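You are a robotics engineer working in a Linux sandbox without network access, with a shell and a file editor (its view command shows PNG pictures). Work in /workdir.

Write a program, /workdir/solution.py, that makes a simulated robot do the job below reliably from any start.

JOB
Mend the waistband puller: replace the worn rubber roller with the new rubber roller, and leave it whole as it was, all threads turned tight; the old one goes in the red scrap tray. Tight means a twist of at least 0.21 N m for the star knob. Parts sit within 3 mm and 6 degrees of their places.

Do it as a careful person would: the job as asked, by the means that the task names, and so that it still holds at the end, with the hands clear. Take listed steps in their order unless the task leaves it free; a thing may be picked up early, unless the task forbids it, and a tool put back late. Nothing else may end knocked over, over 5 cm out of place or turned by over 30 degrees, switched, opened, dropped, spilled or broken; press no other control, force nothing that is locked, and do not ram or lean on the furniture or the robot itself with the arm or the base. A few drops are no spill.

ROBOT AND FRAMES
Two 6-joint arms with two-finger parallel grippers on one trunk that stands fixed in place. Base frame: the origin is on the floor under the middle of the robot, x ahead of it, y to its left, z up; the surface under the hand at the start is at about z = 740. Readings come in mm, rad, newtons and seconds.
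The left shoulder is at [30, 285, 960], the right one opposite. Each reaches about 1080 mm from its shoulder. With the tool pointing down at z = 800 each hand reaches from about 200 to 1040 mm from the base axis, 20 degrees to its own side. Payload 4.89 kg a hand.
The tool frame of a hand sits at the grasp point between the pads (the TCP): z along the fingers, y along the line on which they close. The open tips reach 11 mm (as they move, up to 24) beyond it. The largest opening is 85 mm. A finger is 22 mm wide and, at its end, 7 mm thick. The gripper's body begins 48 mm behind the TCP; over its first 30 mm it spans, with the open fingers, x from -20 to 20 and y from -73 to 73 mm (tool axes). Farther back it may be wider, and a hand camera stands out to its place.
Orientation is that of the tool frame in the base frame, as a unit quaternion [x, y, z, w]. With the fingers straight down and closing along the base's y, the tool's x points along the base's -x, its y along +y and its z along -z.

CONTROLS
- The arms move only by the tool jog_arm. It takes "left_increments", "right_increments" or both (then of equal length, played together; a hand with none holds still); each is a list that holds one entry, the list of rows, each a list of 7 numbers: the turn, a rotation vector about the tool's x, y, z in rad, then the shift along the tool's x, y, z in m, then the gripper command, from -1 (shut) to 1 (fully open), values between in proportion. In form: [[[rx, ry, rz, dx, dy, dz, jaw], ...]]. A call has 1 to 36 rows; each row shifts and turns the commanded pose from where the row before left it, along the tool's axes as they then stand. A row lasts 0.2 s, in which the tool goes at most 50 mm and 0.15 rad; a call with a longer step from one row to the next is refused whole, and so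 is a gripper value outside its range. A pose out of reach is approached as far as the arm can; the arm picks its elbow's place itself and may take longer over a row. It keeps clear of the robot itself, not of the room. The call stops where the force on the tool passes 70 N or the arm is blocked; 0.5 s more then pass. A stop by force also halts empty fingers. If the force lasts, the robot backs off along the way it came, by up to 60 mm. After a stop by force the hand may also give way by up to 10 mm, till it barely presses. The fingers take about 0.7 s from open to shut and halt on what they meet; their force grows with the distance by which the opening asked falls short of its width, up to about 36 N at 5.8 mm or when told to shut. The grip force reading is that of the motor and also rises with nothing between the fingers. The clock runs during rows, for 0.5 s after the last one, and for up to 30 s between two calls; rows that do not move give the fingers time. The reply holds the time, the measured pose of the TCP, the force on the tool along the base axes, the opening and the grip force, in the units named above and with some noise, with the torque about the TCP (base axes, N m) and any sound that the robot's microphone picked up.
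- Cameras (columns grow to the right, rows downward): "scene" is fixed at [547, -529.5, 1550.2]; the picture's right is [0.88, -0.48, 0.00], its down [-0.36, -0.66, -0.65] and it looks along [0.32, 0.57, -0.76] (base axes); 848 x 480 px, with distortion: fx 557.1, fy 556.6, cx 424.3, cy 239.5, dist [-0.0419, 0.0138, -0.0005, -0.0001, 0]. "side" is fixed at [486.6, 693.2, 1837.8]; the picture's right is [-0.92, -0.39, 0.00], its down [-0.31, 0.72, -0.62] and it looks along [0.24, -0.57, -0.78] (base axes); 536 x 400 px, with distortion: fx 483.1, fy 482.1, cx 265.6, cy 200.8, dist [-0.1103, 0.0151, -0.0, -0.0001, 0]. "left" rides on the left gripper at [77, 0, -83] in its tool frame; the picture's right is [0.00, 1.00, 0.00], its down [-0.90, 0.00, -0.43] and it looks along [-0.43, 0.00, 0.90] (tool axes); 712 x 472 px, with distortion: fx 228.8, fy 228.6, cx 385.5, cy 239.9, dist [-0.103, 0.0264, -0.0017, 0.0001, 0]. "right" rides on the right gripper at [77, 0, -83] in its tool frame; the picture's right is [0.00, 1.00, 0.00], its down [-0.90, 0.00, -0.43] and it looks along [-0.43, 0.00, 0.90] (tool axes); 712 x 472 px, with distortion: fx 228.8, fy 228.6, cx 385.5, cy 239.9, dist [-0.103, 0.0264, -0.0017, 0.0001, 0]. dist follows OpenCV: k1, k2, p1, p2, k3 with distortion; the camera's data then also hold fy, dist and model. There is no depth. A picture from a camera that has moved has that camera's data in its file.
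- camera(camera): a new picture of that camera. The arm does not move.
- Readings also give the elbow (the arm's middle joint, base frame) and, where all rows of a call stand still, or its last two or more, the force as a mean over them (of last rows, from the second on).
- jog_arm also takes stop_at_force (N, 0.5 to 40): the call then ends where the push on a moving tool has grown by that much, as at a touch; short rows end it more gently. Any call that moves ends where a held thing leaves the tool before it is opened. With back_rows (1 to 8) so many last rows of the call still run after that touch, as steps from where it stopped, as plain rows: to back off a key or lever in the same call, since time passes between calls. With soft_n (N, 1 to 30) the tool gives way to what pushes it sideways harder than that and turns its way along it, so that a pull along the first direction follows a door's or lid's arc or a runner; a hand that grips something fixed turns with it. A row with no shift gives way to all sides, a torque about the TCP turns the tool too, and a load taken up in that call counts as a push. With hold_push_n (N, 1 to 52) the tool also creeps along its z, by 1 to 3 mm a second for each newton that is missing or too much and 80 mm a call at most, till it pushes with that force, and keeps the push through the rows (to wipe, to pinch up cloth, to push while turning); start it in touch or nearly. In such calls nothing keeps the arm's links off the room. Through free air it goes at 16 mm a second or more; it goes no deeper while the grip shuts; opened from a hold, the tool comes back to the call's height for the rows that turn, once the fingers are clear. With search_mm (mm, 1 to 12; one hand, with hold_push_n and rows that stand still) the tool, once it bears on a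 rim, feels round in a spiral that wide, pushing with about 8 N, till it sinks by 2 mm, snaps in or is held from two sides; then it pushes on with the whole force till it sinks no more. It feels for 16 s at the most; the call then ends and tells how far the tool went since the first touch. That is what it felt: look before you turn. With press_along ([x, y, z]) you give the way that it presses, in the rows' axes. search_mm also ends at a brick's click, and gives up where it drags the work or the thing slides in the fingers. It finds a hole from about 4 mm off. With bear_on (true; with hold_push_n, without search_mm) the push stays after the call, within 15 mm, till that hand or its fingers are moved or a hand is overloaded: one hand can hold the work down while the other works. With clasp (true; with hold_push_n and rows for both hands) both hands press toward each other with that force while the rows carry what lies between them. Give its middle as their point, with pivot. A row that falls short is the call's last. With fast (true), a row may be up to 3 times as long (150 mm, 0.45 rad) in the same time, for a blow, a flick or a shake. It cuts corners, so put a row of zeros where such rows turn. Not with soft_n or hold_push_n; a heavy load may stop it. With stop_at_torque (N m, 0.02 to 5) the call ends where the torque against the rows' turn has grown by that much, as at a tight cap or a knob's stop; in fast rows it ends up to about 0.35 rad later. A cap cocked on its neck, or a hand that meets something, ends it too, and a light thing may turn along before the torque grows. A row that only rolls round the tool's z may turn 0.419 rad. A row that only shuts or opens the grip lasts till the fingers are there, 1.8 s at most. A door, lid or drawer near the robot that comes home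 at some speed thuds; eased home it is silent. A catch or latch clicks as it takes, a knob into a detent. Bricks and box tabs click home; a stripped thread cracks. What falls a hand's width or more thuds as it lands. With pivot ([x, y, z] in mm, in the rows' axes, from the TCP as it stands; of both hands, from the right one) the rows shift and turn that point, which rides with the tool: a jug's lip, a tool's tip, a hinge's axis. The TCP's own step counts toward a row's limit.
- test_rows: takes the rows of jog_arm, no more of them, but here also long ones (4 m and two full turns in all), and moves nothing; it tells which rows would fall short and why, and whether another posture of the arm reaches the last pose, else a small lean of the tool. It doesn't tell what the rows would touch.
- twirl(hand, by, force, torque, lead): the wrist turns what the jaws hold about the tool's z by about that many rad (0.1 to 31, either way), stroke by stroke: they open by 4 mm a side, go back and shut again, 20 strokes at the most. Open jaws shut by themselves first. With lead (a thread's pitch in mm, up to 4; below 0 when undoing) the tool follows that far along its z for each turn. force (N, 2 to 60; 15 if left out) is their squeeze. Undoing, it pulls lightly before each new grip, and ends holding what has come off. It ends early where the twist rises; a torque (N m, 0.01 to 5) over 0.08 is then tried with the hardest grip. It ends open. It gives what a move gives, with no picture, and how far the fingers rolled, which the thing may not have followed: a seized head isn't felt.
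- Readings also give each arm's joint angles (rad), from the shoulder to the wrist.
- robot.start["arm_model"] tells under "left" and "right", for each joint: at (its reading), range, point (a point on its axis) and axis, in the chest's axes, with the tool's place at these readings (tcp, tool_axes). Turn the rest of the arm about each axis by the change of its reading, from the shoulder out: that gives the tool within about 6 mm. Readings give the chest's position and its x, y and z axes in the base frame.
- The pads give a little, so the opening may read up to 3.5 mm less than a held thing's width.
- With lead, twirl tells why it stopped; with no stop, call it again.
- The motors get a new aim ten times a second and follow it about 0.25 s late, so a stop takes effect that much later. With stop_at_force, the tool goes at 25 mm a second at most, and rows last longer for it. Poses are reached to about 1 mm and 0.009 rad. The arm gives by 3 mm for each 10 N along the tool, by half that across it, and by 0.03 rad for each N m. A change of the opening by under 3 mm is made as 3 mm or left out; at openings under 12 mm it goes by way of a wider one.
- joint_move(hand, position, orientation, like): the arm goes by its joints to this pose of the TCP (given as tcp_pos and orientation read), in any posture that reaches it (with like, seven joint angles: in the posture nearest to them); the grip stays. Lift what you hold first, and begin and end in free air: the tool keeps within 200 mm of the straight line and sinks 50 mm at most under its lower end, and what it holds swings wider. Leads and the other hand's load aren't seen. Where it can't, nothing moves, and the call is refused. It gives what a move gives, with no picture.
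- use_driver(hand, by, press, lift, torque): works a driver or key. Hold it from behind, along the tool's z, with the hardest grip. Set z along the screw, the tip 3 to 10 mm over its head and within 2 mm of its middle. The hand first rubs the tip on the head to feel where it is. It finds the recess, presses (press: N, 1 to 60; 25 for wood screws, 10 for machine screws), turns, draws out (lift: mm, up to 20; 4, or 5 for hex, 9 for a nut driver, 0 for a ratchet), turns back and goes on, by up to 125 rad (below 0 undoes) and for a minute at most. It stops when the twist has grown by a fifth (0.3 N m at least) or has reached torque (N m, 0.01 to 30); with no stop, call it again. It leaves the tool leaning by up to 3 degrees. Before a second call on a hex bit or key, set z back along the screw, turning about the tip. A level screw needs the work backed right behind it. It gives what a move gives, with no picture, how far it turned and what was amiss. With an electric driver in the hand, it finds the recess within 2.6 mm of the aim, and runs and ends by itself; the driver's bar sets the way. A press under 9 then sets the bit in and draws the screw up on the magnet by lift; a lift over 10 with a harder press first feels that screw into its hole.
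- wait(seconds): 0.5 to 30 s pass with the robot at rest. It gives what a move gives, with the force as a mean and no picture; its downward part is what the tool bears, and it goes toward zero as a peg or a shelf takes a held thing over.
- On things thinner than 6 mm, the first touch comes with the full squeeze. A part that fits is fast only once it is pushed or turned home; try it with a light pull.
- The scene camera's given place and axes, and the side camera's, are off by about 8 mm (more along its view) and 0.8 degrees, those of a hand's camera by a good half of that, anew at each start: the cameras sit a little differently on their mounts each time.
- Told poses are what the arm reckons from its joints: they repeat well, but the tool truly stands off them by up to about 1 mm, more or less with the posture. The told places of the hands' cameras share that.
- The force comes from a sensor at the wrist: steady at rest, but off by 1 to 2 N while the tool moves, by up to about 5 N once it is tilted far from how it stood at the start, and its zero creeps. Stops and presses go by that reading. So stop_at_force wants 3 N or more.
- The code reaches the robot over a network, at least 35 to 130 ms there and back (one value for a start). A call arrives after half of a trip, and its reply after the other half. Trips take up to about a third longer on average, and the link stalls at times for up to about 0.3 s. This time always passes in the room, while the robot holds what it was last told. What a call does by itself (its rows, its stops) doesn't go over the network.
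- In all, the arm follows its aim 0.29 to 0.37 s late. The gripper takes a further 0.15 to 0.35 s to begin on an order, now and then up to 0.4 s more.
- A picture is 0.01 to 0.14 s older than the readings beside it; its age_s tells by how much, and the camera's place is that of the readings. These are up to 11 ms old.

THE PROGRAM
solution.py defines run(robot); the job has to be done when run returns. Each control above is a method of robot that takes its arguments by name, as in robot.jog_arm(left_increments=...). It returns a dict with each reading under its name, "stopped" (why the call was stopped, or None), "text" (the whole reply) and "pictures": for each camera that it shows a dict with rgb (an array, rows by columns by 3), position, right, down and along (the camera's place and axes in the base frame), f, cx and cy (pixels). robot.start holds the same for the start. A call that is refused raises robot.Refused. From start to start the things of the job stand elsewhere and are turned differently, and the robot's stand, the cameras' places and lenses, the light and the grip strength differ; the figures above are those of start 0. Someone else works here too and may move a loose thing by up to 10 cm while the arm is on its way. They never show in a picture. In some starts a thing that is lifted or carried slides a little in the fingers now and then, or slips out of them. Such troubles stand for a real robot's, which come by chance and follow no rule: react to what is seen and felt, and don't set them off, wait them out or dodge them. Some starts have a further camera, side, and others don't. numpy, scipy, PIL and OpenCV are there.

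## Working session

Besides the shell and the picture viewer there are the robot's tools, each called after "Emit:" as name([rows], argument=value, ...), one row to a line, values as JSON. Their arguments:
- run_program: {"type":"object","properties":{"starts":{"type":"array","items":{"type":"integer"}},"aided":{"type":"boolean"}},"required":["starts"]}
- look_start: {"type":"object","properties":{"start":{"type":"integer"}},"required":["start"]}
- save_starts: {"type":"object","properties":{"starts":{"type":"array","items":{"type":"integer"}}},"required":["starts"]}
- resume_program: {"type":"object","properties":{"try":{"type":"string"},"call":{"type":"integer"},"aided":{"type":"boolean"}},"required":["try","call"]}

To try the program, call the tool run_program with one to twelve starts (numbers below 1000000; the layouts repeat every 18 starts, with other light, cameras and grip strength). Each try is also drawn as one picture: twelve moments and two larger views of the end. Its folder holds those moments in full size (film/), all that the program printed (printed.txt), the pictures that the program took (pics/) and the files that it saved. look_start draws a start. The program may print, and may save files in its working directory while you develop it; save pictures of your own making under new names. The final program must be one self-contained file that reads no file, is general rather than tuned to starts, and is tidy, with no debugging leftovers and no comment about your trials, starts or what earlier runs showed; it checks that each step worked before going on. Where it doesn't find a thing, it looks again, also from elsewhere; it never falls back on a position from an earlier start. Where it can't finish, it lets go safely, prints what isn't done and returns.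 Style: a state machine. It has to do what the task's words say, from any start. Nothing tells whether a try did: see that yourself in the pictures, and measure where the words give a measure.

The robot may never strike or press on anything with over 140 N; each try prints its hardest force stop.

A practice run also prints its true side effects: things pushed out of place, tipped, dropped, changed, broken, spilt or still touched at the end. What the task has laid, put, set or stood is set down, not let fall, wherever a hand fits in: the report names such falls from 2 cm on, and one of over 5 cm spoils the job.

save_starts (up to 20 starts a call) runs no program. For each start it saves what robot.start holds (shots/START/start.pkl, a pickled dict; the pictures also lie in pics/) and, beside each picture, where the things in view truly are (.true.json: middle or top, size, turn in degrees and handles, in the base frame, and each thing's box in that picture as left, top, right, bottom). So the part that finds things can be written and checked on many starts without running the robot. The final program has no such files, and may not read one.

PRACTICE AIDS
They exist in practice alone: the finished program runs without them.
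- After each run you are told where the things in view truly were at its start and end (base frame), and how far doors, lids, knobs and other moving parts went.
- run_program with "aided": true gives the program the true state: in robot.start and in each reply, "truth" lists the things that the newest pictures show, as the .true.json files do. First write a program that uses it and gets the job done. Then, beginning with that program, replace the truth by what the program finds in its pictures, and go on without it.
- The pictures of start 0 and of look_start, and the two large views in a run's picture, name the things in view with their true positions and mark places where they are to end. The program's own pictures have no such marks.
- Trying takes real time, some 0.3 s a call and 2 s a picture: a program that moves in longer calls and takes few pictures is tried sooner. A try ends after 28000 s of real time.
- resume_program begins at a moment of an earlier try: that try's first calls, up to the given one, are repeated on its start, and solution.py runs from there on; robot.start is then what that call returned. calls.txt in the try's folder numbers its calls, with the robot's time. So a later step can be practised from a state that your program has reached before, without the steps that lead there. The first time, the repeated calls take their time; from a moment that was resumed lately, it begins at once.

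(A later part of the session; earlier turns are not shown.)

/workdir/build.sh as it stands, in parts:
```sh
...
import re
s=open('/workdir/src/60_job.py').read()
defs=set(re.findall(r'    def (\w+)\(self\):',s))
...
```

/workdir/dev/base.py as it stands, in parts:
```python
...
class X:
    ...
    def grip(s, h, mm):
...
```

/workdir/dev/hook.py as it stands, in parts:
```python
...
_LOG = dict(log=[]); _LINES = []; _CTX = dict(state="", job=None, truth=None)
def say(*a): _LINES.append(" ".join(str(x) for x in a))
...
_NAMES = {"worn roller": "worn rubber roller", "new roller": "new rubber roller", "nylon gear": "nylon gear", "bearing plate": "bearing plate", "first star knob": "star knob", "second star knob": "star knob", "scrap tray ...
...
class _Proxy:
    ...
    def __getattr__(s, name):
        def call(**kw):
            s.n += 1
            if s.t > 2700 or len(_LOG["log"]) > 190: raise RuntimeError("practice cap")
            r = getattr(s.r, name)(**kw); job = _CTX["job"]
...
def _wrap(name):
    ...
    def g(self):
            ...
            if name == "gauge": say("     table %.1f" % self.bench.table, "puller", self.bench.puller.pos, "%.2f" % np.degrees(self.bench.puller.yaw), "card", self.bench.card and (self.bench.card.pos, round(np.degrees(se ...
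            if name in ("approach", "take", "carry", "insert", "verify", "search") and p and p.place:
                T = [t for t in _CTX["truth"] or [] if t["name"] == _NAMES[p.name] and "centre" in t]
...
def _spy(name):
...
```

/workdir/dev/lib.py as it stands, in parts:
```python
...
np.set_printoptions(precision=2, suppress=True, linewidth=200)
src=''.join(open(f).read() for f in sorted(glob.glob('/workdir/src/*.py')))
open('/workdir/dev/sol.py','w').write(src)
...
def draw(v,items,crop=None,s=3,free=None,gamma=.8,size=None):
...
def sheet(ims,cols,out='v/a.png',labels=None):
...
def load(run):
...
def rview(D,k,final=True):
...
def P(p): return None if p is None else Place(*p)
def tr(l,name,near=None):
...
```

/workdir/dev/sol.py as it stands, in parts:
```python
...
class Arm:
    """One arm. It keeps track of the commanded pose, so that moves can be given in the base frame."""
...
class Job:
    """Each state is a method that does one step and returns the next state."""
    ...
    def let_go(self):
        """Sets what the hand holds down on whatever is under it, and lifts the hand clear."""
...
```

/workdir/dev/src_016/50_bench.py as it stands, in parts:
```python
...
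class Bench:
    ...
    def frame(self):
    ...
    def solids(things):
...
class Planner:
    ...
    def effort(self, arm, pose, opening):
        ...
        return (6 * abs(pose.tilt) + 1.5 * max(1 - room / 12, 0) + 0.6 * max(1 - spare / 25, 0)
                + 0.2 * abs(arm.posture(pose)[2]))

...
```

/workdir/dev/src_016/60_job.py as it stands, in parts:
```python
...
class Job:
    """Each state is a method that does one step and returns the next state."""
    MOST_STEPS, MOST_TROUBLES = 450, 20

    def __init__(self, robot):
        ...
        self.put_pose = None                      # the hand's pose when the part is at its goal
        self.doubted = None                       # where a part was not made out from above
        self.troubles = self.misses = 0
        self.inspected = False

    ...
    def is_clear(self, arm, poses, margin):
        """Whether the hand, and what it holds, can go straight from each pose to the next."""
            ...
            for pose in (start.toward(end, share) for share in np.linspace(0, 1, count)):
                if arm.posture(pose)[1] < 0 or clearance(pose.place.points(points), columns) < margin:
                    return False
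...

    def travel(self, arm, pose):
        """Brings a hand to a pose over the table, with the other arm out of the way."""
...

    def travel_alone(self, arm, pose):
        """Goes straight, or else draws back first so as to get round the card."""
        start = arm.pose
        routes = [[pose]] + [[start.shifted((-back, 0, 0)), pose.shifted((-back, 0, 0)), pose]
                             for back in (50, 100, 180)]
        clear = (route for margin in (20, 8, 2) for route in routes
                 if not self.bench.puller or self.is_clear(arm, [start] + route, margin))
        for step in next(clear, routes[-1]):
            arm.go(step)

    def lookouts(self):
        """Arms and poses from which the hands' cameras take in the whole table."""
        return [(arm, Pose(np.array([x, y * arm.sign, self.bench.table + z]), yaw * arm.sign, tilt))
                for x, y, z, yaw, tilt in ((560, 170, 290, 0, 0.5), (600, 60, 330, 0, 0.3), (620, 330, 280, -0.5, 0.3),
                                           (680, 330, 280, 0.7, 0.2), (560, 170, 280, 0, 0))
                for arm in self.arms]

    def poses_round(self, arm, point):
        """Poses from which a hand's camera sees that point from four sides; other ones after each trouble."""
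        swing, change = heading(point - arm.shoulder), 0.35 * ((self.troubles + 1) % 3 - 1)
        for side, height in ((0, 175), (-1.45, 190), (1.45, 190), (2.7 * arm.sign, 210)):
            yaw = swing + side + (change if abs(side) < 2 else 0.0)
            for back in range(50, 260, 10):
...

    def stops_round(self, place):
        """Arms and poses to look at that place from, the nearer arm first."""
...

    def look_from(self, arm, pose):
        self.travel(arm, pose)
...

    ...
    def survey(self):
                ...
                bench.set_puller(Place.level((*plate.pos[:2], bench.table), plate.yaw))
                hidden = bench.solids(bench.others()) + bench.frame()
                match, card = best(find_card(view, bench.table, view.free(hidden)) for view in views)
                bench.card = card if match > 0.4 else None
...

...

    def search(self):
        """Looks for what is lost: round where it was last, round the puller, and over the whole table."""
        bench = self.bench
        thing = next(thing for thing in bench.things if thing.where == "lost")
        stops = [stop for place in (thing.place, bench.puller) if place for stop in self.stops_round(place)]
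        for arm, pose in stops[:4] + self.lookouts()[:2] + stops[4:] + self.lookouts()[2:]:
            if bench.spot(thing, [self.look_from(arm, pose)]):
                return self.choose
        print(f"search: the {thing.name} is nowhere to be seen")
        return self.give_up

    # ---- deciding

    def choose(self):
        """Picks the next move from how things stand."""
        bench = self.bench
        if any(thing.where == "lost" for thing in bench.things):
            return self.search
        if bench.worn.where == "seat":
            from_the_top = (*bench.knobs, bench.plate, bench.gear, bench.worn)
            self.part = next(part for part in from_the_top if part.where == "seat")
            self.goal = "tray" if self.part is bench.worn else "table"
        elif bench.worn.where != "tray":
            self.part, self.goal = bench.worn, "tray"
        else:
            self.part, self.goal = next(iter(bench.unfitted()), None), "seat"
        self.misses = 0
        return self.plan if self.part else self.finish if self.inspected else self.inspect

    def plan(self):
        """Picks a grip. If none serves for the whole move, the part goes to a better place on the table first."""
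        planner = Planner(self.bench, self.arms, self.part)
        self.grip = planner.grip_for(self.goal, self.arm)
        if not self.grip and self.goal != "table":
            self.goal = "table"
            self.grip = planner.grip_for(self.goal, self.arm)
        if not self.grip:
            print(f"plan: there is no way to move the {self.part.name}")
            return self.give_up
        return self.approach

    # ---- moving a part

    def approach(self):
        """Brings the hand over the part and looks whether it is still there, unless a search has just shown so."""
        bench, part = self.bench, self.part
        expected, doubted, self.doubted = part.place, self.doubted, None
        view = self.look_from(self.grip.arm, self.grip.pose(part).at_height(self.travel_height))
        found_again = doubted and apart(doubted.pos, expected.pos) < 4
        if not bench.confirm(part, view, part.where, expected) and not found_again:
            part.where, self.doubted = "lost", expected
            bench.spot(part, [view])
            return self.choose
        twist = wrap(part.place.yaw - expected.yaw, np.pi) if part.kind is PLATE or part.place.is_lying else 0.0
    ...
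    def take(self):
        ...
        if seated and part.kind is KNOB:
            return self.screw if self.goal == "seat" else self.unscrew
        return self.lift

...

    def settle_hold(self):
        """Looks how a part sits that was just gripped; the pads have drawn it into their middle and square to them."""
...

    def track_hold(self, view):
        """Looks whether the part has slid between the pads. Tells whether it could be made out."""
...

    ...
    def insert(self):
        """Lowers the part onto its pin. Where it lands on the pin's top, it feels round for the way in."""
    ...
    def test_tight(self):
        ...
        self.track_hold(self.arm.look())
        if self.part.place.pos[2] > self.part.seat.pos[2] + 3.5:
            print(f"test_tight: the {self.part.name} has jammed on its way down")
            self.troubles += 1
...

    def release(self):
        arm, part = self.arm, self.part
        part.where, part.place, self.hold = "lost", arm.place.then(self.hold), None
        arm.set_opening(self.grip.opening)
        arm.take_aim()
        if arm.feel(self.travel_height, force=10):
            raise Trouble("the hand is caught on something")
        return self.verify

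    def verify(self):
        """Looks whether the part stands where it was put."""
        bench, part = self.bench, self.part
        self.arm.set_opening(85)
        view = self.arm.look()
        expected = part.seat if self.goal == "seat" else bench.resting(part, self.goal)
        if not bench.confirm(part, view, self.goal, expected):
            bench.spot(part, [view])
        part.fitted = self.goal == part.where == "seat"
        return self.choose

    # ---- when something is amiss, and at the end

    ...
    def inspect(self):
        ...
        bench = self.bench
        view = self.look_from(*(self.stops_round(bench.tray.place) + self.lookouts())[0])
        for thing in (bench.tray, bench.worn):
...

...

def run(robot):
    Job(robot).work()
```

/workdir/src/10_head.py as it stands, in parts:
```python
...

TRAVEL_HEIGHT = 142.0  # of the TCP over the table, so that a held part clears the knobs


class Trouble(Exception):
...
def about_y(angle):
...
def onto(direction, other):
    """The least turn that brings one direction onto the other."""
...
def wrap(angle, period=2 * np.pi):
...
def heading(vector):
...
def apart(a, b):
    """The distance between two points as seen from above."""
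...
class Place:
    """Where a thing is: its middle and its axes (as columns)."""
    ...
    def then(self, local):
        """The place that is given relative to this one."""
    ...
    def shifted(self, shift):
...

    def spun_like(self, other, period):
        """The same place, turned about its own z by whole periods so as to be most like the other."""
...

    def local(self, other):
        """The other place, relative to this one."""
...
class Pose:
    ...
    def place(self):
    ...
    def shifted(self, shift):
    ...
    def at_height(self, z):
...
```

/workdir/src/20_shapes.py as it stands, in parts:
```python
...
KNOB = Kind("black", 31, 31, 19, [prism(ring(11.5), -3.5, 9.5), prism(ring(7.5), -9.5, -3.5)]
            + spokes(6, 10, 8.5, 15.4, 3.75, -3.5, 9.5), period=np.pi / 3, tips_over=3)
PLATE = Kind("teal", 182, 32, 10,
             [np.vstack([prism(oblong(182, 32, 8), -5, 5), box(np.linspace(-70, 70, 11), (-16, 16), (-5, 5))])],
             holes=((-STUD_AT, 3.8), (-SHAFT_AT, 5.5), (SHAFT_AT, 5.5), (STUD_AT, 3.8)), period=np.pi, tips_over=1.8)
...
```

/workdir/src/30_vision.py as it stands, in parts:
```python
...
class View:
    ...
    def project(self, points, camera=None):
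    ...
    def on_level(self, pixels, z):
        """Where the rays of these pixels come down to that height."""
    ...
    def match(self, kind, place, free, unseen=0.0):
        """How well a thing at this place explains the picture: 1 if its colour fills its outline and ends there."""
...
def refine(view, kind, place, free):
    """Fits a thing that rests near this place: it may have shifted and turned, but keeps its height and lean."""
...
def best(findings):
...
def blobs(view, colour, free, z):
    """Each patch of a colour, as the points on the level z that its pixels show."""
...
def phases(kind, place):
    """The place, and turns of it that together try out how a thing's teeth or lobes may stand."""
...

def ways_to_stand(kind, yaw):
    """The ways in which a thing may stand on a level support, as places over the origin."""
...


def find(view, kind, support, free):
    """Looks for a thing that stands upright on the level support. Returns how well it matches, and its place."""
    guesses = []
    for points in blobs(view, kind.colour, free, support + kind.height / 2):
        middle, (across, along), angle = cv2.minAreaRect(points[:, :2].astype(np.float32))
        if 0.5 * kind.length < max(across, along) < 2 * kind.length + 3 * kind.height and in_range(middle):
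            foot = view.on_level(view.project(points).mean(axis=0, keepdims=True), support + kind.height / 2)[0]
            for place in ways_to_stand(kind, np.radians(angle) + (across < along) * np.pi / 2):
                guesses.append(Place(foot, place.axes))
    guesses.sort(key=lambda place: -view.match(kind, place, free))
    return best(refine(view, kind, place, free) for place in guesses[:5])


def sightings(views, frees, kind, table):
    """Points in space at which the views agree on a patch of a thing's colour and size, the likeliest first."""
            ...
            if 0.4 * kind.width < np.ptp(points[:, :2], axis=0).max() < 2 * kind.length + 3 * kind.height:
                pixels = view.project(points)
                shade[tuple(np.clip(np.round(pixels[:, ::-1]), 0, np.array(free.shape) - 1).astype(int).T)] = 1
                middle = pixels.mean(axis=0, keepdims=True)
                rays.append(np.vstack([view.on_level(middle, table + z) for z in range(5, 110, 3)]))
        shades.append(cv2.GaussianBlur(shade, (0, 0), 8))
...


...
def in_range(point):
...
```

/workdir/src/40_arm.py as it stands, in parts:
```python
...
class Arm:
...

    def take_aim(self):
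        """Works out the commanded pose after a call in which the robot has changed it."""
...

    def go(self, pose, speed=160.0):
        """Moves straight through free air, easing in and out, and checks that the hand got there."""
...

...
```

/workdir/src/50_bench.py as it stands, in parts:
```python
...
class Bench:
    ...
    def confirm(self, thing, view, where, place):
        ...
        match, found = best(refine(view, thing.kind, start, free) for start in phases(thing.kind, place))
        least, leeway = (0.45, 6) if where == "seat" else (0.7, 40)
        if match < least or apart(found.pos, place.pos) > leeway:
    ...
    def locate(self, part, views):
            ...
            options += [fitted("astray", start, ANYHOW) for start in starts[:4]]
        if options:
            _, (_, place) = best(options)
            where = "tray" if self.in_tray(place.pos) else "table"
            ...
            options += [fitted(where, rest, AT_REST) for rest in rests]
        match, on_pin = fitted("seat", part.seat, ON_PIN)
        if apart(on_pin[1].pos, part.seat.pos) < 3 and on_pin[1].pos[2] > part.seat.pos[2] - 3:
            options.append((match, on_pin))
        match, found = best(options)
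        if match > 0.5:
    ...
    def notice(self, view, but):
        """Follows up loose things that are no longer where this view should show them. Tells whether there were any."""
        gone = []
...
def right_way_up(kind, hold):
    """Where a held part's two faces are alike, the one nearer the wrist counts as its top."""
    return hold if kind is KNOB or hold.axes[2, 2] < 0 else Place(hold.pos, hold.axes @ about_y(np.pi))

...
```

```bash
cd /workdir && python3 - <<'E'
def sub(path, old, new):
    s=open(path).read(); assert s.count(old)==1, (path, s.count(old), old[:60])
    open(path,'w').write(s.replace(old,new))
def cut(path, a, b, new):
    s=open(path).read(); i=s.index(a); j=s.index(b,i); open(path,'w').write(s[:i]+new+s[j:])
H,S,V,A,B,J=['/workdir/src/'+n for n in ('10_head.py','20_shapes.py','30_vision.py','40_arm.py','50_bench.py','60_job.py')]
cut(V,'def ways_to_stand','def sightings','''def find(view, kind, support, free):
    """Looks for a thing that stands upright on the level support. Returns how well it matches, and its place."""
    guesses, level = [], support + kind.height / 2
    for points in blobs(view, kind.colour, free, level):
        middle, (across, along), angle = cv2.minAreaRect(points[:, :2].astype(np.float32))
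        if 0.5 * kind.length < max(across, along) < 2 * kind.length + 3 * kind.height and in_range(middle):
            pos = view.on_level(view.project(points).mean(axis=0, keepdims=True), level)[0]
            guesses += [Place.level(pos, np.radians(angle + more)) for more in (0, 45, 90, 135)[:4 if kind.period else 1]]
    guesses.sort(key=lambda place: -view.match(kind, place, free))
    return best(refine(view, kind, place, free) for place in guesses[:5])


''')
sub(H,'''    def spun_like(''','''    def flipped(self):
        return Place(self.pos, self.axes @ about_y(np.pi))

    def spun_like(''')
sub(B,'''else Place(hold.pos, hold.axes @ about_y(np.pi))''','''else hold.flipped()''')
cut(B,'''        if options:
            _, (_, place) = best(options)''','''        match, on_pin''','''        for _, (_, place) in sorted(options, key=lambda option: -option[0])[:3]:
            where = "tray" if self.in_tray(place.pos) else "table"
            rest = self.resting(kind, place, where)
            options += [fitted(where, start, AT_REST) for start in ([rest, rest.flipped()] if kind is KNOB else [rest])]
''')
sub(B,'''        match, on_pin = fitted("seat", part.seat, ON_PIN)
        if apart(on_pin[1].pos, part.seat.pos) < 3 and on_pin[1].pos[2] > part.seat.pos[2] - 3:
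            options.append((match, on_pin))
''','''        for seat in phases(kind, part.seat):
            match, (_, place) = option = fitted("seat", seat, ON_PIN)
            if apart(place.pos, seat.pos) < 3 and place.pos[2] > seat.pos[2] - 3:
                options.append(option)
''')
sub(B,'''"""Follows up loose things that are no longer where this view should show them. Tells whether there were any."""''','''"""Counts loose things as lost that are not where this view should show them. Tells whether there were any."""''')

sub(H,'''TRAVEL_HEIGHT = 142.0  # of the TCP over the table, so that a held part clears the knobs
''','''TRAVEL_HEIGHT = 142.0  # of the TCP over the table, so that a held part clears the knobs
EMPTY_SPEED, LOADED_SPEED = 160.0, 60.0  # mm/s
''')
sub(A,'speed=160.0','speed=EMPTY_SPEED')

sub(J,'''        self.doubted = None                       # where a part was not made out from above
''','''        self.righting = False                     # the move is to stand a fallen part up
        self.doubted = None                       # where a part was not made out from above
''')
sub(J,'arm.posture(pose)[1] < 0','arm.posture(pose).spare < 0')
sub(J,'abs(arm.posture(pose)[2])','abs(arm.posture(pose).roll)')
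sub(J,'''                hidden = bench.solids(bench.others()) + bench.frame()
''','''                hidden = [body for _, body in bench.bodies()]
''')
cut(J,'    def travel_alone','    def lookouts','''    def travel_alone(self, arm, pose):
        """Goes straight, or else draws back first so as to get round the card."""
        start, loaded = arm.pose, self.hold and arm is self.arm
        routes = [[pose]] + [[start.shifted((-back, 0, 0)), pose.shifted((-back, 0, 0)), pose]
                             for back in (50, 100, 180)]
        if loaded:
            routes.insert(0, self.sidestep(start, pose) + self.sidestep(pose, start) + [pose])
        clear = (route for margin in (20, 8, 2) for route in routes
                 if not self.bench.puller or self.is_clear(arm, [start] + route, margin))
        for step in next(clear, routes[-1]):
            arm.go(step, LOADED_SPEED if loaded else EMPTY_SPEED)

    def sidestep(self, pose, other):
        """For a pose over the puller, the one beside it: a part is not carried along over the pins."""
        puller = self.bench.puller
        here, there = ((end.pos - puller.pos) @ puller.axes for end in (pose, other))
        if abs(here[0]) > 115 or abs(here[1]) > 40 or apart(here, there) < 100:
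            return []
        side = np.sign(there[1] if abs(there[1]) > 60 else -puller.axes[0, 1])
        return [pose.shifted(puller.axes[:, 1] * (85 * side - here[1]))]

''')
cut(J,'    def stops_round','    def look_from','''    def tours(self, place):
        """For each arm, the nearer one first, the stops from which to look at that place."""
        arms = sorted(self.arms, key=lambda arm: apart(arm.shoulder, place.pos))
        tours = [[(arm, pose) for pose in self.poses_round(arm, place.pos)] for arm in arms]
        return [tour for tour in tours if len(tour) > 1]

''')
cut(J,'    def search','    # ---- deciding','''    def search(self):
        """Looks for what is lost: round where it was last, over the whole table, and round the puller."""
        bench = self.bench
        thing = next(thing for thing in bench.things if thing.where == "lost")
        last = thing.place or bench.puller
        near = self.tours(last)
        wide = [[stop for stop in self.lookouts() if stop[0] is arm] for arm in self.arms]
        for tour in near[:1] + wide + near[1:] + self.tours(bench.puller):
            views = [self.look_from(arm, pose) for arm, pose in tour]
            if bench.spot(thing, views) if thing is bench.tray else bench.locate(thing, views):
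                if tour not in near or apart(thing.place.pos, last.pos) > 120:
                    thing.where = "lost"
                return self.choose
        print(f"search: the {thing.name} is nowhere to be seen")
        return self.give_up

''')
sub(J,'''                if tour not in near or apart(thing.place.pos, last.pos) > 120:
                    thing.where = "lost"
''','''                if apart(thing.place.pos, last.pos) > 120:  # too far off to be sure: look again round the new place
                    thing.where = "lost"
''')
cut(J,'    def choose','    def take','''    def choose(self):
        """Picks the next move from how things stand."""
        bench = self.bench
        if any(thing.where == "lost" for thing in bench.things):
            return self.search
        fallen = [part for part in bench.unfitted() if part.is_awry or part.where == "tray"]
        if fallen:
            self.part, self.goal = fallen[0], "table"
        elif bench.worn.where == "seat":
            from_the_top = (*bench.knobs, bench.plate, bench.gear, bench.worn)
            self.part = next(part for part in from_the_top if part.where == "seat")
            self.goal = "tray" if self.part is bench.worn else "table"
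        elif bench.worn.where != "tray":
            self.part, self.goal = bench.worn, "tray"
        else:
            self.part, self.goal = next(iter(bench.unfitted()), None), "seat"
        self.misses = 0
        return self.plan if self.part else self.finish if self.inspected else self.inspect

    def plan(self):
        """Picks a grip. If none serves for the whole move, the part goes to a better place on the table first."""
        planner = Planner(self.bench, self.arms, self.part)
        self.grip = planner.grip_for(self.goal, self.arm)
        if not self.grip and self.goal != "table":
            self.goal = "table"
            self.grip = planner.grip_for(self.goal, self.arm)
        self.righting = self.part.is_awry
        return self.approach if self.grip else self.rake

    # ---- moving a part

    def rake(self):
        """Draws a loose part that the fingers cannot get round into the open."""
        part = self.part
        raking = part.where != "seat" and Planner(self.bench, self.arms, part).raking()
        if not raking:
            print(f"rake: there is no way to move the {part.name}")
            return self.give_up
        self.arm, pose, way = raking
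        self.travel(self.arm, pose.at_height(self.travel_height))
        self.arm.set_opening(0)
        part.where = "lost"
        self.troubles += 1
        if self.arm.feel(pose.pos[2] - 6, force=4):
            self.arm.drag(way, push=6)
        self.arm.feel(self.travel_height, force=15)
        return self.choose

    def approach(self):
        """Brings the hand over the part and looks whether it is still there, unless a search has just shown so."""
        bench, part = self.bench, self.part
        expected, course, doubted, self.doubted = part.place, part.course, self.doubted, None
        view = self.look_from(self.grip.arm, self.grip.pose(part).at_height(self.travel_height))
        if part.where == "astray" or (doubted and apart(doubted.pos, expected.pos) < 4):
            return self.take
        if not bench.confirm(part, view, part.where, expected):
            part.where, self.doubted = "lost", expected
            return self.choose
        twist = 0.0 if course is None else wrap(part.course - course, np.pi)
        if bench.notice(view, part) or apart(part.place.pos, expected.pos) > 4 or abs(twist) > 0.08:
            return self.choose
        self.grip = replace(self.grip, yaw=self.grip.yaw + twist)
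        return self.take

''')
sub(J,'''            return self.screw if self.goal == "seat" else self.unscrew
''','''            return self.screw if self.goal == "seat" and self.is_down() else self.unscrew
''')
cut(J,'    def settle_hold','    def track_hold','''    def is_down(self):
        return self.part.place.pos[2] < self.part.seat.pos[2] + 3.5

    def settle_hold(self):
        """Looks how a part sits that was just gripped; the pads have drawn it into their middle and square to them."""
        part, hold = self.part, self.arm.place.local(self.part.place)
        line, square = (hold.axes[:, 1], (0, 1, 0)) if part.kind is PLATE else (hold.axes[:, 2], (1, 0, 1))
        self.hold = right_way_up(part.kind, Place(hold.pos * (1, 0, 1), onto(line, line * square) @ hold.axes))
        view = self.arm.look()
        sharp, hold = fit_hold(view, part.kind, self.hold, ASKEW if self.righting else SETTLED)
        if sharp > 0.5:
            self.hold = hold
        part.place = view.tool.then(self.hold)

''')
sub(J,'''        if self.part.place.pos[2] > self.part.seat.pos[2] + 3.5:
''','''        if not self.is_down():
''')
sub(J,'''        part.where, part.place, self.hold = "lost", arm.place.then(self.hold), None
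        arm.set_opening(self.grip.opening)
        arm.take_aim()
''','''        part.where, part.place, self.hold = "lost", arm.place.then(self.hold), None
        part.fitted = self.goal == "seat"
        arm.set_opening(self.grip.opening)
        arm.take_aim()
''')
cut(J,'    def verify','    # ---- when something','''    def verify(self):
        """Looks whether the part stands where it was put. One that had fallen is left to a search from all sides."""
        bench, part = self.bench, self.part
        self.arm.set_opening(85)
        if not self.righting:
            expected = part.seat if self.goal == "seat" else bench.resting(part.kind, part.place, self.goal)
            bench.confirm(part, self.arm.look(), self.goal, expected)
        return self.choose

''')
sub(J,'''            part.where, part.place, self.hold = "lost", arm.place.then(self.hold), None
        if self.grip and''','''            part.where, part.place, self.hold = "lost", arm.place.then(self.hold), None
        if self.grip and''')
sub(J,'''self.look_from(*(self.stops_round(bench.tray.place) + self.lookouts())[0])''','''self.look_from(*(self.tours(bench.tray.place) + [self.lookouts()])[0][0])''')
sub(J,'MOST_STEPS, MOST_TROUBLES = 450, 20','MOST_STEPS, MOST_TROUBLES = 500, 20')

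# dev hook
K='/workdir/dev/hook.py'
sub(K,'if s.t > 2700 or len(_LOG["log"]) > 190:','if s.t > _CTX.get("cap", 3500) or len(_LOG["log"]) > _CTX.get("pics", 200):')
sub(K,'def run(robot):','''_locate = Bench.locate
def _lo(self, thing, views):
    _CTX["m"] = []; t0 = time.process_time(); r = _locate(self, thing, views)
    T = [t for t in _CTX["truth"] or [] if t["name"] == _NAMES[thing.name] and "centre" in t]
    say("     locate", thing.name, r, thing.where, r and (thing.place.pos, "lean %.0f" % np.degrees(thing.place.lean), thing.course and round(np.degrees(thing.course))), "match %.2f" % max(_CTX["m"] + [0]), "true", [(t["centre"], t["yaw"], t["tilt"]) for t in T], "cpu %.0f" % (time.process_time() - t0)); return r
Bench.locate = _lo; _spy("fit_place")
def run(robot):''')
sub(K,'("approach", "take", "carry", "insert", "verify", "search")','("approach", "take", "carry", "insert", "verify")')
E
cat > dev/t14.py <<'E'
# offline: confirm / hold tracking on logged pictures
from lib import *
TN={'first star knob':'star knob','second star knob':'star knob','worn roller':'worn rubber roller','new roller':'new rubber roller'}
def bench_of(l):
    b=Bench(); b.table=l['table']; b.set_puller(P(l['puller'])); b.card=P(l['card'])
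    for t in b.things:
        w,p,s=l['things'][t.name]; t.where={'loose':'table'}.get(w,w); t.place=P(p); t.seat=P(s)
    return b
if __name__=='__main__':
  for run in sys.argv[1:]:
    D=load(run); out=[]; seen={}
    for k,l in enumerate(D['log'][:80]):
        if l['tag'] not in('approach','verify'): continue
        key=(l['tag'],l['part'],l['goal']); seen[key]=seen.get(key,0)+1
        if seen[key]>1: continue
        v=rview(D,k); b=bench_of(l); part=[t for t in b.things if t.name==l['part']][0]; t=tr(l,TN.get(part.name,part.name),part.place.pos)
        w=part.where if l['tag']=='approach' else l['goal']; pl=part.seat if w=='seat' else part.place
        free=b.free_pixels(v,part,pl.pos[2],w=='tray'); m,p=best(refine(v,part.kind,s,free) for s in phases(part.kind,pl))
        out.append('%s%s:%d/%.1f'%(part.name[0],w[0].upper(),100*m,apart(p.pos,t['centre'])))
    print(run,' '.join(out))
E
cat > dev/t18.py <<'E'
from lib import *
from t14 import bench_of,TN
run=sys.argv[1]; ks=[int(k) for k in sys.argv[2].split(',')]
D=load(run); l=D['log'][ks[-1]]; b=bench_of(l); part=[t for t in b.things if t.where=='lost'][0]
views=[rview(D,k) for k in ks]
fp=sol.fit_place
def spy(*a):
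    r=fp(*a); print('  %.2f'%r[0], {AT_REST:'rest',ON_PIN:'pin',ANYHOW:'any'}[a[4]], r[1].pos, 'lean %.0f course %.0f'%(np.degrees(r[1].lean),np.degrees(heading(r[1].axes[:,2])))); return r
sol.fit_place=spy
t0=time.time(); ok=b.locate(part,views); print(part.name,ok,part.where,part.place.pos,np.degrees(part.place.lean),'cpu %.1f'%(time.time()-t0))
print([(t['centre'],t['yaw'],t['tilt']) for k in ks for t in D['log'][k]['truth'] if t['name']==TN.get(part.name,part.name) and 'centre' in t][-2:])
pos=part.place.pos
sheet([draw(v,[(part.kind,part.place)],'auto',5,b.free_pixels(v,part,pos[2],b.in_tray(pos)),size=320) for v in views],5)
E
./build.sh dev; python3 dev/t18.py 016_start17 28,29,30,31; python3 dev/t14.py 016_start{1,7,8,17} 014_start{3,10}
```

```text
['approach', 'carry', 'choose', 'finish', 'gauge', 'give_up', 'insert', 'inspect', 'lift', 'plan', 'rake', 'recover', 'release', 'screw', 'search', 'set_down', 'survey', 'take', 'test_tight', 'unscrew', 'verify']
1783 solution.py
  0.40 any [919.66  62.39 775.57] lean 116 course 132
  0.40 any [920.16  62.24 774.92] lean 65 course -49
  0.32 any [937.9   57.53 746.31] lean 124 course 127
  0.32 any [937.82  58.06 746.46] lean 56 course -53
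  0.41 any [927.56  60.07 764.56] lean 61 course -57
  0.35 any [920.01  60.19 777.81] lean 69 course -6
  0.34 any [921.53  59.34 773.57] lean 117 course -179
  0.41 any [920.6   61.65 774.01] lean 62 course -40
  0.83 any [928.28  59.41 767.04] lean 32 course 173
  0.83 any [928.29  59.39 767.06] lean 32 course 173
  0.83 any [928.27  59.41 767.06] lean 32 course 173
  0.83 any [928.26  59.39 767.07] lean 32 course 173
  0.39 rest [927.41  58.1  757.83] lean 0 course 142
  0.39 rest [927.3   58.07 757.83] lean 0 course 152
  0.40 rest [927.39  57.98 757.83] lean 0 course 157
  0.00 pin [819.43 -23.76 781.76] lean 0 course 0
worn roller True astray [928.28  59.41 767.04] 32.02381824911059 cpu 3.1
[([929.0, 59.0, 767.0], -110.0, 148), ([929.0, 59.0, 767.0], -110.0, 148)]
016_start1 fS:95/0.5 fT:95/1.3 sS:96/0.4 sT:93/0.7 bS:95/0.6 bT:88/1.2 nS:94/0.9 nT:91/0.3 wS:96/0.7 wT:97/0.7 nT:95/0.7 nS:99/0.8 nT:93/0.3 nS:75/0.2 bT:87/0.9 bS:95/0.8 fT:91/0.5 fS:94/0.3 sT:93/0.7 sS:96/0.4
016_start7 fS:97/0.2 fT:93/0.7 sS:98/0.5 sT:98/0.8 bS:88/0.5 bT:80/0.1 nS:95/0.4 nT:95/0.8 wS:88/0.4 wT:69/0.4 nT:87/0.3 nS:99/0.7 nT:96/1.1 nS:83/0.4 bT:80/0.5 bS:88/0.6 fT:95/0.6 fS:97/0.2 sT:96/0.7 sS:98/0.5
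016_start8 fS:97/0.8 fT:98/0.7 sS:97/0.8 sT:97/0.4 bS:97/0.5 bT:97/0.4 nS:97/0.3 nT:95/0.1 wS:94/1.1 wT:98/1.7 nT:97/0.5 nS:99/0.1 nT:95/0.3 nS:90/0.7 bT:97/0.4 bS:98/0.8 fT:99/0.4 fS:96/0.6 sT:97/0.4 sS:97/0.8
016_start17 fS:97/0.2 fT:97/0.5 sS:97/0.6 sT:96/1.3 bS:96/0.3 bT:97/0.3 nS:95/1.0 nT:95/1.0 wS:96/1.2
014_start3 fS:97/0.5 fT:91/0.1 sS:94/0.3 sT:95/0.6 bS:94/0.5 bT:88/0.2 nS:84/0.6 nT:95/1.0 wS:98/0.3 wT:96/0.3 nT:97/0.6 nS:100/1.0 nT:94/1.0 nS:81/0.7 bT:88/0.6 bS:94/0.4 fT:93/0.1 fS:96/0.5 sT:93/0.3 sS:96/0.2
014_start10 fS:95/0.0 fT:96/0.3 sS:94/0.2 sT:95/0.6 bS:97/0.5 bT:96/0.9 nS:96/0.9 nT:95/0.9 wS:82/0.8 wS:98/1.0 wT:96/0.8 wT:98/0.3 nT:99/0.6 nS:98/0.6 nT:97/0.9 nS:86/0.8 bT:96/0.9 bS:96/0.4 fT:96/0.3 fS:95/0.5
```

View /workdir/v/a.png

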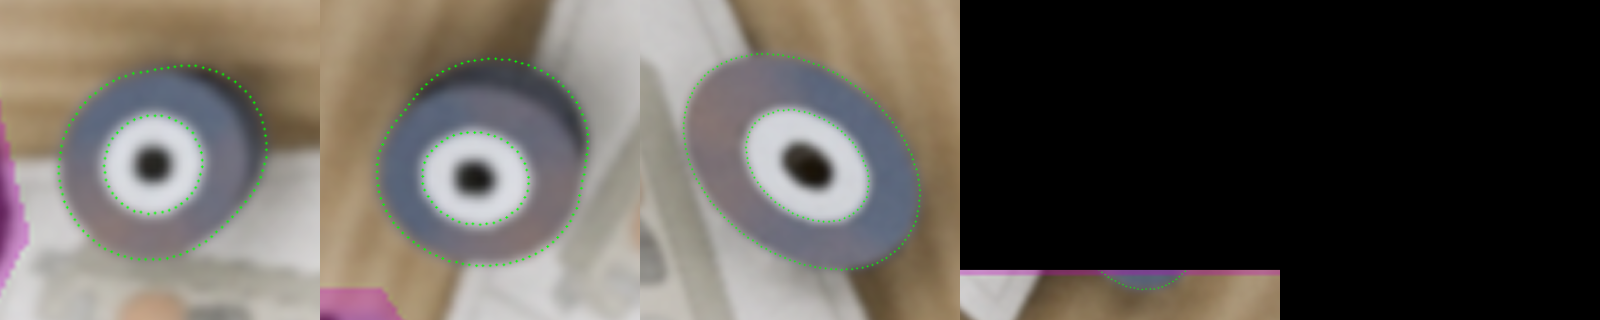

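```bash
cd /workdir && python3 - <<'E'
def sub(path, old, new):
    s=open(path).read(); assert s.count(old)==1, (path, s.count(old), old[:60])
    open(path,'w').write(s.replace(old,new))
V='src/30_vision.py'; B='src/50_bench.py'
sub(V,'''                pixels = view.project(points)
                shade[tuple(np.clip(np.round(pixels[:, ::-1]), 0, np.array(free.shape) - 1).astype(int).T)] = 1
                middle = pixels.mean(axis=0, keepdims=True)
''','''                hull = cv2.convexHull(view.project(points).round().astype(np.int32))
                cv2.fillConvexPoly(shade, hull, 1)
                middle = np.array([cv2.minAreaRect(hull)[0]])
''')
sub(B,'(0.45, 6) if where == "seat" else (0.7, 40)','(0.45, 6) if where == "seat" else (0.62, 40)')
E
cat > dev/x_drop.py <<'E'

_CTX.update(cap=9000, pics=420); Job.MOST_STEPS, Job.MOST_TROUBLES = 1200, 45
_DONE = set(); _carry = Job.carry; _play = Arm.play; _RNG = []
def _dropping(self):
    key = (self.part.name, self.goal == "seat"); seat = self.part.seat.pos
    leaving = apart(self.part.place.pos, seat) < 10
    if key in _DONE or not (leaving or self.goal == "seat"): return _carry(self)
    if not _RNG: _RNG.append(np.random.default_rng(int(abs(self.robot.start["left_tcp_pos"][0]) * 10) + SEED))
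    _DONE.add(key); d = _RNG[0].uniform(2, 75); job = self
    def play(arm, places, still=2, **o):
        hit = [k for k, p in enumerate(places) if arm is job.arm and (apart(p.then(job.hold).pos, seat) > d) == leaving]
        if not hit: return _play(arm, places, still, **o)
        rows = []
        for k, place in enumerate(places[:hit[0] + 5]):
            if k >= hit[0]: arm.jaw = (job.part.kind.width + 25) / 42.5 - 1
            step = arm.aim.local(place); rows.append([*Rotation.from_matrix(step.axes).as_rotvec(), *(step.pos / 1000), arm.jaw]); arm.aim = place
        rows += [[0, 0, 0, 0, 0, 0, arm.jaw]] * 3
        for first in range(0, len(rows), 36): arm.reply = arm.robot.jog_arm(**{arm.side + "_increments": [np.array(rows[first:first + 36], float).tolist()]})
        raise _Dropped()
    Arm.play = play
    try: return _carry(self)
    except _Dropped:
        Arm.play = _play; say("  DROP", key, "at %.0f" % d); self.arm.take_aim(); self.let_go(); return self.choose
    finally: Arm.play = _play
class _Dropped(Exception): pass
_dropping.__name__ = "carry"; Job.carry = _dropping
SEED = 1
E
./build.sh dev dev/x_drop.py; python3 dev/t18.py 016_start17 28,29,30,31 | tail -22; cat > dev/brief.sh <<'E'
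#!/bin/bash
# the story of the drops in a run
for r in "$@"; do echo "=== $r"; grep -E "DROP|TROUBLE|locate|^RAKE|^GIVE|^FINISH|Error|     grip|confirm.*False" runs/$r/trace.txt | awk '/DROP|TROUBLE|False/{on=1} on{print} /grip.*goal (seat|tray)/{on=0}' | sed -e 's/array//g; s/  */ /g; s/\.0\b//g; s/star knob/knob/; s/cpu [0-9.]*//' | cut -c1-190; done
E
chmod +x dev/brief.sh
```

```text
['approach', 'carry', 'choose', 'finish', 'gauge', 'give_up', 'insert', 'inspect', 'lift', 'plan', 'rake', 'recover', 'release', 'screw', 'search', 'set_down', 'survey', 'take', 'test_tight', 'unscrew', 'verify']
1810 solution.py
  0.84 any [928.19  59.42 767.09] lean 32 course 173
  0.84 any [928.27  59.38 767.02] lean 32 course 173
  0.84 any [928.28  59.43 767.05] lean 32 course 174
  0.37 any [928.04  57.33 762.02] lean 60 course -23
  0.84 any [928.25  59.44 767.15] lean 32 course 173
  0.84 any [928.31  59.4  767.08] lean 32 course 173
  0.84 any [928.19  59.41 767.11] lean 32 course 173
  0.83 any [928.36  59.39 766.96] lean 32 course 173
  0.41 any [926.88  60.25 766.34] lean 63 course -62
  0.84 any [928.19  59.52 767.29] lean 32 course 174
  0.32 any [919.57  65.22 778.22] lean 72 course -80
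  0.33 any [925.21  59.34 774.62] lean 60 course 30
  0.40 rest [927.44  57.97 757.82] lean 0 course 149
  0.39 rest [927.52  58.02 757.83] lean 0 course 152
  0.39 rest [927.47  57.94 757.82] lean 0 course 152
  0.00 pin [819.43 -23.76 781.76] lean 0 course 0
worn roller True astray [928.28  59.43 767.05] 32.03122146265912 cpu 3.3
[([929.0, 59.0, 767.0], -110.0, 148), ([929.0, 59.0, 767.0], -110.0, 148)]
```

Emit:
run_program(starts=[2,4,11,15], aided=true)

```text
start 2: the program ran to its end; ended at 3494 s after 932 calls; force stops 0; side effects: none; picture: runs/017_start2/film.png
truly, at the start (base frame, mm): new rubber roller middle [720.0, -196.0, 758.0], turned 79.0 degrees; nylon gear middle [820.0, -23.0, 806.0], turned -90.0 degrees; bearing plate middle [820.0, 0.0, 818.0], turned -90.0 degrees; star knob middle [820.0, 77.0, 832.0], turned -90.0 degrees; star knob middle [820.0, -77.0, 832.0], turned -90.0 degrees; worn rubber roller middle [820.0, -23.0, 782.0], turned -90.0 degrees; red scrap tray top [851.0, 300.0, 744.0], turned -63.0 degrees; red scrap tray middle [851.0, 300.0, 755.0], turned -63.0 degrees
truly, at the end (base frame, mm): 
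set_down: there is nothing under the first star knob
set_down: there is nothing under the first star knob
set_down: there is nothing under the first star knob
set_down: there is nothing under the first star knob
set_down: there is nothing under the second star knob
set_down: there is nothing under the second star knob
set_down: there is nothing under the second star knob
set_down: there is nothing under the second star knob
Done: the new roller is in, both knobs are tight, and the worn roller is in the scrap tray.

start 4: the program ran to its end; ended at 3164 s after 795 calls; force stops 0; side effects: none; picture: runs/017_start4/film.png
truly, at the start (base frame, mm): new rubber roller middle [726.0, -54.0, 758.0], turned 170.0 degrees; nylon gear middle [820.0, 77.0, 806.0], turned -90.0 degrees; bearing plate middle [820.0, 100.0, 818.0], turned -90.0 degrees; star knob middle [820.0, 177.0, 832.0], turned -90.0 degrees; star knob middle [820.0, 23.0, 832.0], turned -90.0 degrees; worn rubber roller middle [820.0, 77.0, 782.0], turned -90.0 degrees; red scrap tray top [752.0, 323.0, 744.0], turned -59.0 degrees; red scrap tray middle [752.0, 323.0, 755.0], turned -59.0 degrees
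truly, at the end (base frame, mm): 
Done: the new roller is in, both knobs are tight, and the worn roller is in the scrap tray.

start 11: the program ran to its end; ended at 4169 s after 1183 calls; force stops 0; side effects: none; picture: runs/017_start11/film.png
truly, at the start (base frame, mm): new rubber roller middle [751.0, -129.0, 758.0], turned -51.0 degrees; nylon gear middle [870.0, -123.0, 806.0], turned -90.0 degrees; bearing plate middle [870.0, -100.0, 818.0], turned -90.0 degrees; star knob middle [870.0, -23.0, 832.0], turned -90.0 degrees; star knob middle [870.0, -177.0, 832.0], turned -90.0 degrees; worn rubber roller middle [870.0, -123.0, 782.0], turned -90.0 degrees; red scrap tray top [778.0, 87.0, 744.0], turned -158.0 degrees; red scrap tray middle [778.0, 87.0, 755.0], turned -158.0 degrees
truly, at the end (base frame, mm): new rubber roller middle [870.0, -123.0, 782.0], turned 127.0 degrees; nylon gear middle [756.0, -69.0, 746.0], turned 155.0 degrees; bearing plate middle [804.0, -103.0, 745.0], turned -80.0 degrees; star knob middle [679.0, -56.0, 749.0], turned 111.0 degrees; star knob middle [756.0, -31.0, 755.0], turned 104.0 degrees; worn rubber roller middle [779.0, 87.0, 762.0], turned 15.0 degrees; red scrap tray top [778.0, 87.0, 744.0], turned -158.0 degrees
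e)
take: something is in the way of the fingers at the nylon gear
take: something is in the way of the fingers at the nylon gear
take: something is in the way of the fingers at the nylon gear
take: something is in the way of the fingers at the nylon gear
take: something is in the way of the fingers at the nylon gear
take: something is in the way of the fingers at the nylon gear
take: something is in the way of the fingers at the nylon gear
take: something is in the way of the fingers at the nylon gear
take: something is in the way of the fingers at the nylon gear
take: something is in the way of the fingers at the nylon gear
take: something is in the way of the fingers at the nylon gear
take: something is in the way of the fingers at the nylon gear
take: something is in the way of the fingers at the nylon gear
take: something is in the way of the fingers at the nylon gear
take: something is in the way of the fingers at the nylon gear
take: something is in the way of the fingers at the nylon gear
take: something is in the way of the fingers at the nylon gear
take: something is in the way of the fingers at the nylon gear
take: something is in the way of the fingers at the nylon gear
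take: something is in the way of the fingers at the nylon gear
take: something is in the way of the fingers at the nylon gear
take: something is in the way of the fingers at the nylon gear
take: something is in the way of the fingers at the nylon gear
take: something is in the way of the fingers at the nylon gear
take: something is in the way of the fingers at the nylon gear
take: something is in the way of the fingers at the nylon gear
take: something is in the way of the fingers at the nylon gear
take: something is in the way of the fingers at the nylon gear
take: something is in the way of the fingers at the nylon gear
take: something is in the way of the fingers at the nylon gear
take: something is in the way of the fingers at the nylon gear
take: something is in the way of the fingers at the nylon gear
take: something is in the way of the fingers at the nylon gear
take: something is in the way of the fingers at the nylon gear
take: something is in the way of the fingers at the nylon gear
take: something is in the way of the fingers at the nylon gear
take: something is in the way of the fingers at the nylon gear
take: something is in the way of the fingers at the nylon gear
Not done: fit the nylon gear, fit the bearing plate, fit the first star knob, fit the second star knob

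start 15: the program ran to its end; ended at 4512 s after 1275 calls; force stops 0; side effects: none; picture: runs/017_start15/film.png
truly, at the start (base frame, mm): new rubber roller middle [763.0, -256.0, 758.0], turned 7.0 degrees; nylon gear middle [820.0, 27.0, 806.0], turned -90.0 degrees; bearing plate middle [820.0, 50.0, 818.0], turned -90.0 degrees; star knob middle [820.0, 127.0, 832.0], turned -90.0 degrees; star knob middle [820.0, -27.0, 832.0], turned -90.0 degrees; worn rubber roller middle [820.0, 27.0, 782.0], turned -90.0 degrees; red scrap tray top [858.0, 281.0, 744.0], turned -121.0 degrees
truly, at the end (base frame, mm): 
set_down: there is nothing under the first star knob
recover: the left arm stopped on its way (stopped in row 30 (left hand): the held thing left the tool; the commanded pose is now the measured one)
set_down: the right arm stopped on its way (stopped in row 25 (right hand): the held thing left the tool; the commanded pose is now the measured one)
lift: the left arm stopped on its way (stopped in row 18 (left hand): the held thing left the tool; the commanded pose is now the measured one)
lift: the left arm stopped on its way (stopped in row 18 (left hand): the held thing left the tool; the commanded pose is now the measured one)
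Not done: fit the bearing plate, fit the first star knob, fit the second star knob
```

```bash
cd /workdir; dev/brief.sh 017_start2 017_start4 | cut -c1-170 | grep -v "grip" 
```

```text
=== 017_start2
 DROP ('first knob', False) at 51
 locate first knob True table (([761. , 78.2, 749.1]), 'lean 0', None) match 0.98 true [([761, 78, 749], 84, 0), ([820, -77, 832], -90, 0)] 
 DROP ('second knob', False) at 43
 locate second knob True table (([762.8, -76.5, 749.2]), 'lean 0', None) match 0.96 true [([761, 78, 749], 84, 0), ([763, -77, 749], 60, 0)] 
 DROP ('bearing plate', False) at 22
 locate bearing plate True table (([733.2, -5.1, 744.6]), 'lean 180', -90) match 0.97 true [([734, -5, 745], -90, 0)] 
 locate second knob True table (([767.9, -80.1, 749.1]), 'lean 0', None) match 0.98 true [([769, 79, 749], 84, 0), ([768, -81, 749], 60, 0)] 
 locate bearing plate True table (([660. , 0. , 744.5]), 'lean 0', 90) match 0.95 true [([660, 0, 745], -90, 0)] 
 DROP ('nylon gear', False) at 28
 locate nylon gear True astray (([671. , -34.3, 758.2]), 'lean 5', None) match 0.99 true [([671, -35, 756], -119, 0)] 
 locate nylon gear True table (([561.5, -39.8, 745.6]), 'lean 0', None) match 0.99 true [([562, -40, 746], -104, 0)] 
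 DROP ('worn roller', False) at 16
 locate worn roller True table (([739.4, -22.9, 757.8]), 'lean 0', None) match 0.98 true [] 
 DROP ('new roller', True) at 53
 locate new roller True astray (([687.3, -22.2, 768.7]), 'lean 66', 179) match 0.99 true [([687, -22, 767], 144, 113)] 
 locate new roller True astray (([686.5, -21.9, 768.5]), 'lean 67', 179) match 0.99 true [([687, -22, 767], 144, 113)] 
 locate new roller True table (([562.5, 60.5, 757.6]), 'lean 0', None) match 1.00 true [([562, 60, 758], -165, 180)] 
 DROP ('nylon gear', True) at 48
 locate nylon gear True astray (([658.1, -20.5, 754.8]), 'lean 22', -12) match 0.88 true [] 
 locate nylon gear True astray (([660.4, -20.7, 757. ]), 'lean 2', None) match 0.99 true [] 
 locate nylon gear True table (([561.6, -19.1, 745.6]), 'lean 0', None) match 0.99 true [] 
 DROP ('bearing plate', True) at 25
 locate bearing plate False lost False match 0.57 true [] 
 locate bearing plate True table (([672.3, -3.8, 744.5]), 'lean 180', -76) match 0.96 true [] 
 locate bearing plate True table (([671.4, -3.6, 744.5]), 'lean 180', -76) match 0.97 true [] 
 locate bearing plate True table (([679.6, 0.2, 744.4]), 'lean 180', 90) match 0.96 true [] 
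 locate bearing plate True table (([680.2, -1.8, 744.5]), 'lean 180', -90) match 0.97 true [] 
 locate bearing plate True table (([679.7, 1.8, 744.4]), 'lean 180', 90) match 0.94 true [] 
 locate bearing plate True table (([679.1, -0.1, 744.5]), 'lean 0', -90) match 0.97 true [] 
 DROP ('first knob', True) at 21
 locate first knob True table (([669.8, 16.1, 749.1]), 'lean 180', None) match 0.91 true [] 
 locate first knob True table (([669. , 16.3, 749. ]), 'lean 180', None) match 0.99 true [] 
 locate first knob True table (([658.2, 17.2, 755.1]), 'lean 90', -29) match 0.97 true [] 
 TROUBLE there is nothing under the first knob
 TROUBLE there is nothing under the first knob
 TROUBLE there is nothing under the first knob
 TROUBLE there is nothing under the first knob
 locate first knob True table (([656.5, 20.6, 749. ]), 'lean 0', None) match 0.99 true [] 
 DROP ('second knob', True) at 23
 locate second knob True table (([725.4, -24.2, 755.1]), 'lean 90', 81) match 0.87 true [] 
 TROUBLE there is nothing under the second knob
 TROUBLE there is nothing under the second knob
 TROUBLE there is nothing under the second knob
 TROUBLE there is nothing under the second knob
 locate second knob True table (([704.3, -14.8, 749.1]), 'lean 0', None) match 0.98 true [] 
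=== 017_start4
 DROP ('first knob', False) at 29
 locate first knob True table (([648. , 202.4, 749.4]), 'lean 180', None) match 1.00 true [([647, 202, 749], 54, 180), ([820, 23, 832], -90, 0)] 
 locate first knob True table (([639.8, 200.1, 755.5]), 'lean 90', -179) match 0.98 true [([639, 200, 756], 91, 90), ([820, 23, 832], -90, 0)] 
 locate first knob True table (([641.3, 201.2, 749.4]), 'lean 0', None) match 0.99 true [([641, 201, 749], 104, 0), ([820, 23, 832], -90, 0)] 
 DROP ('second knob', False) at 24
 locate second knob True table (([644.6, 23. , 749.5]), 'lean 0', None) match 0.98 true [([641, 201, 749], 104, 0), ([644, 23, 749], -24, 0)] 
 DROP ('bearing plate', False) at 12
 locate bearing plate True table (([665.3, 100.3, 745.2]), 'lean 0', -90) match 0.95 true [([665, 100, 745], -90, 0)] 
 DROP ('nylon gear', False) at 38
 locate nylon gear True table (([692.8, 80.8, 746. ]), 'lean 0', None) match 1.00 true [([691, 81, 753], -88, 18)] 
 DROP ('worn roller', False) at 30
 locate worn roller True table (([717.7, 72.9, 757.9]), 'lean 0', None) match 0.77 true [] 
 DROP ('new roller', True) at 57
 locate new roller True table (([607.9, 91.9, 758. ]), 'lean 0', None) match 0.96 true [([607, 92, 758], 133, 0)] 
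 locate new roller True table (([607.9, 92.1, 758.1]), 'lean 0', None) match 1.00 true [([607, 92, 758], 133, 0)] 
 confirm nylon gear table False match 0.45
 locate nylon gear True astray (([671.5, 81.6, 756.5]), 'lean 3', None) match 0.99 true [([671, 81, 756], -66, 0)] 
 locate nylon gear True table (([562.2, 79.2, 746. ]), 'lean 0', None) match 0.99 true [([561, 79, 746], -81, 0)] 
 DROP ('nylon gear', True) at 38
 locate nylon gear True astray (([624.9, 79.3, 754.6]), 'lean 31', 177) match 0.88 true [([627, 79, 751], -34, 14)] 
 locate nylon gear True table (([627.1, 79. , 746.1]), 'lean 0', None) match 1.00 true [([627, 79, 751], -34, 14)] 
 DROP ('bearing plate', True) at 18
 locate bearing plate True table (([732.9, 95.2, 744.8]), 'lean 0', -73) match 0.97 true [([732, 95, 745], -73, 180)] 
 DROP ('first knob', True) at 40
 locate first knob True table (([698.9, 216.3, 749.4]), 'lean 180', None) match 0.99 true [] 
 locate first knob True table (([698.4, 216.9, 749.4]), 'lean 180', None) match 1.00 true [] 
 locate first knob True table (([661.1, 190.2, 755.4]), 'lean 90', -178) match 0.97 true [] 
 locate first knob True table (([658.6, 179.5, 749.4]), 'lean 0', None) match 1.00 true [] 
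 DROP ('second knob', True) at 62
 locate second knob True astray (([723.9, 47.6, 751.4]), 'lean 44', 178) match 0.99 true [] 
 locate second knob True table (([708.2, 37.3, 749.6]), 'lean 180', None) match 0.99 true [] 
 locate second knob True table (([704.2, 35. , 755.4]), 'lean 90', 150) match 0.96 true [] 
 locate second knob True astray (([701.6, 49.7, 751. ]), 'lean 43', 86) match 0.98 true [] 
 locate second knob True table (([701.8, 59.1, 749.5]), 'lean 0', None) match 1.00 true [] 
```

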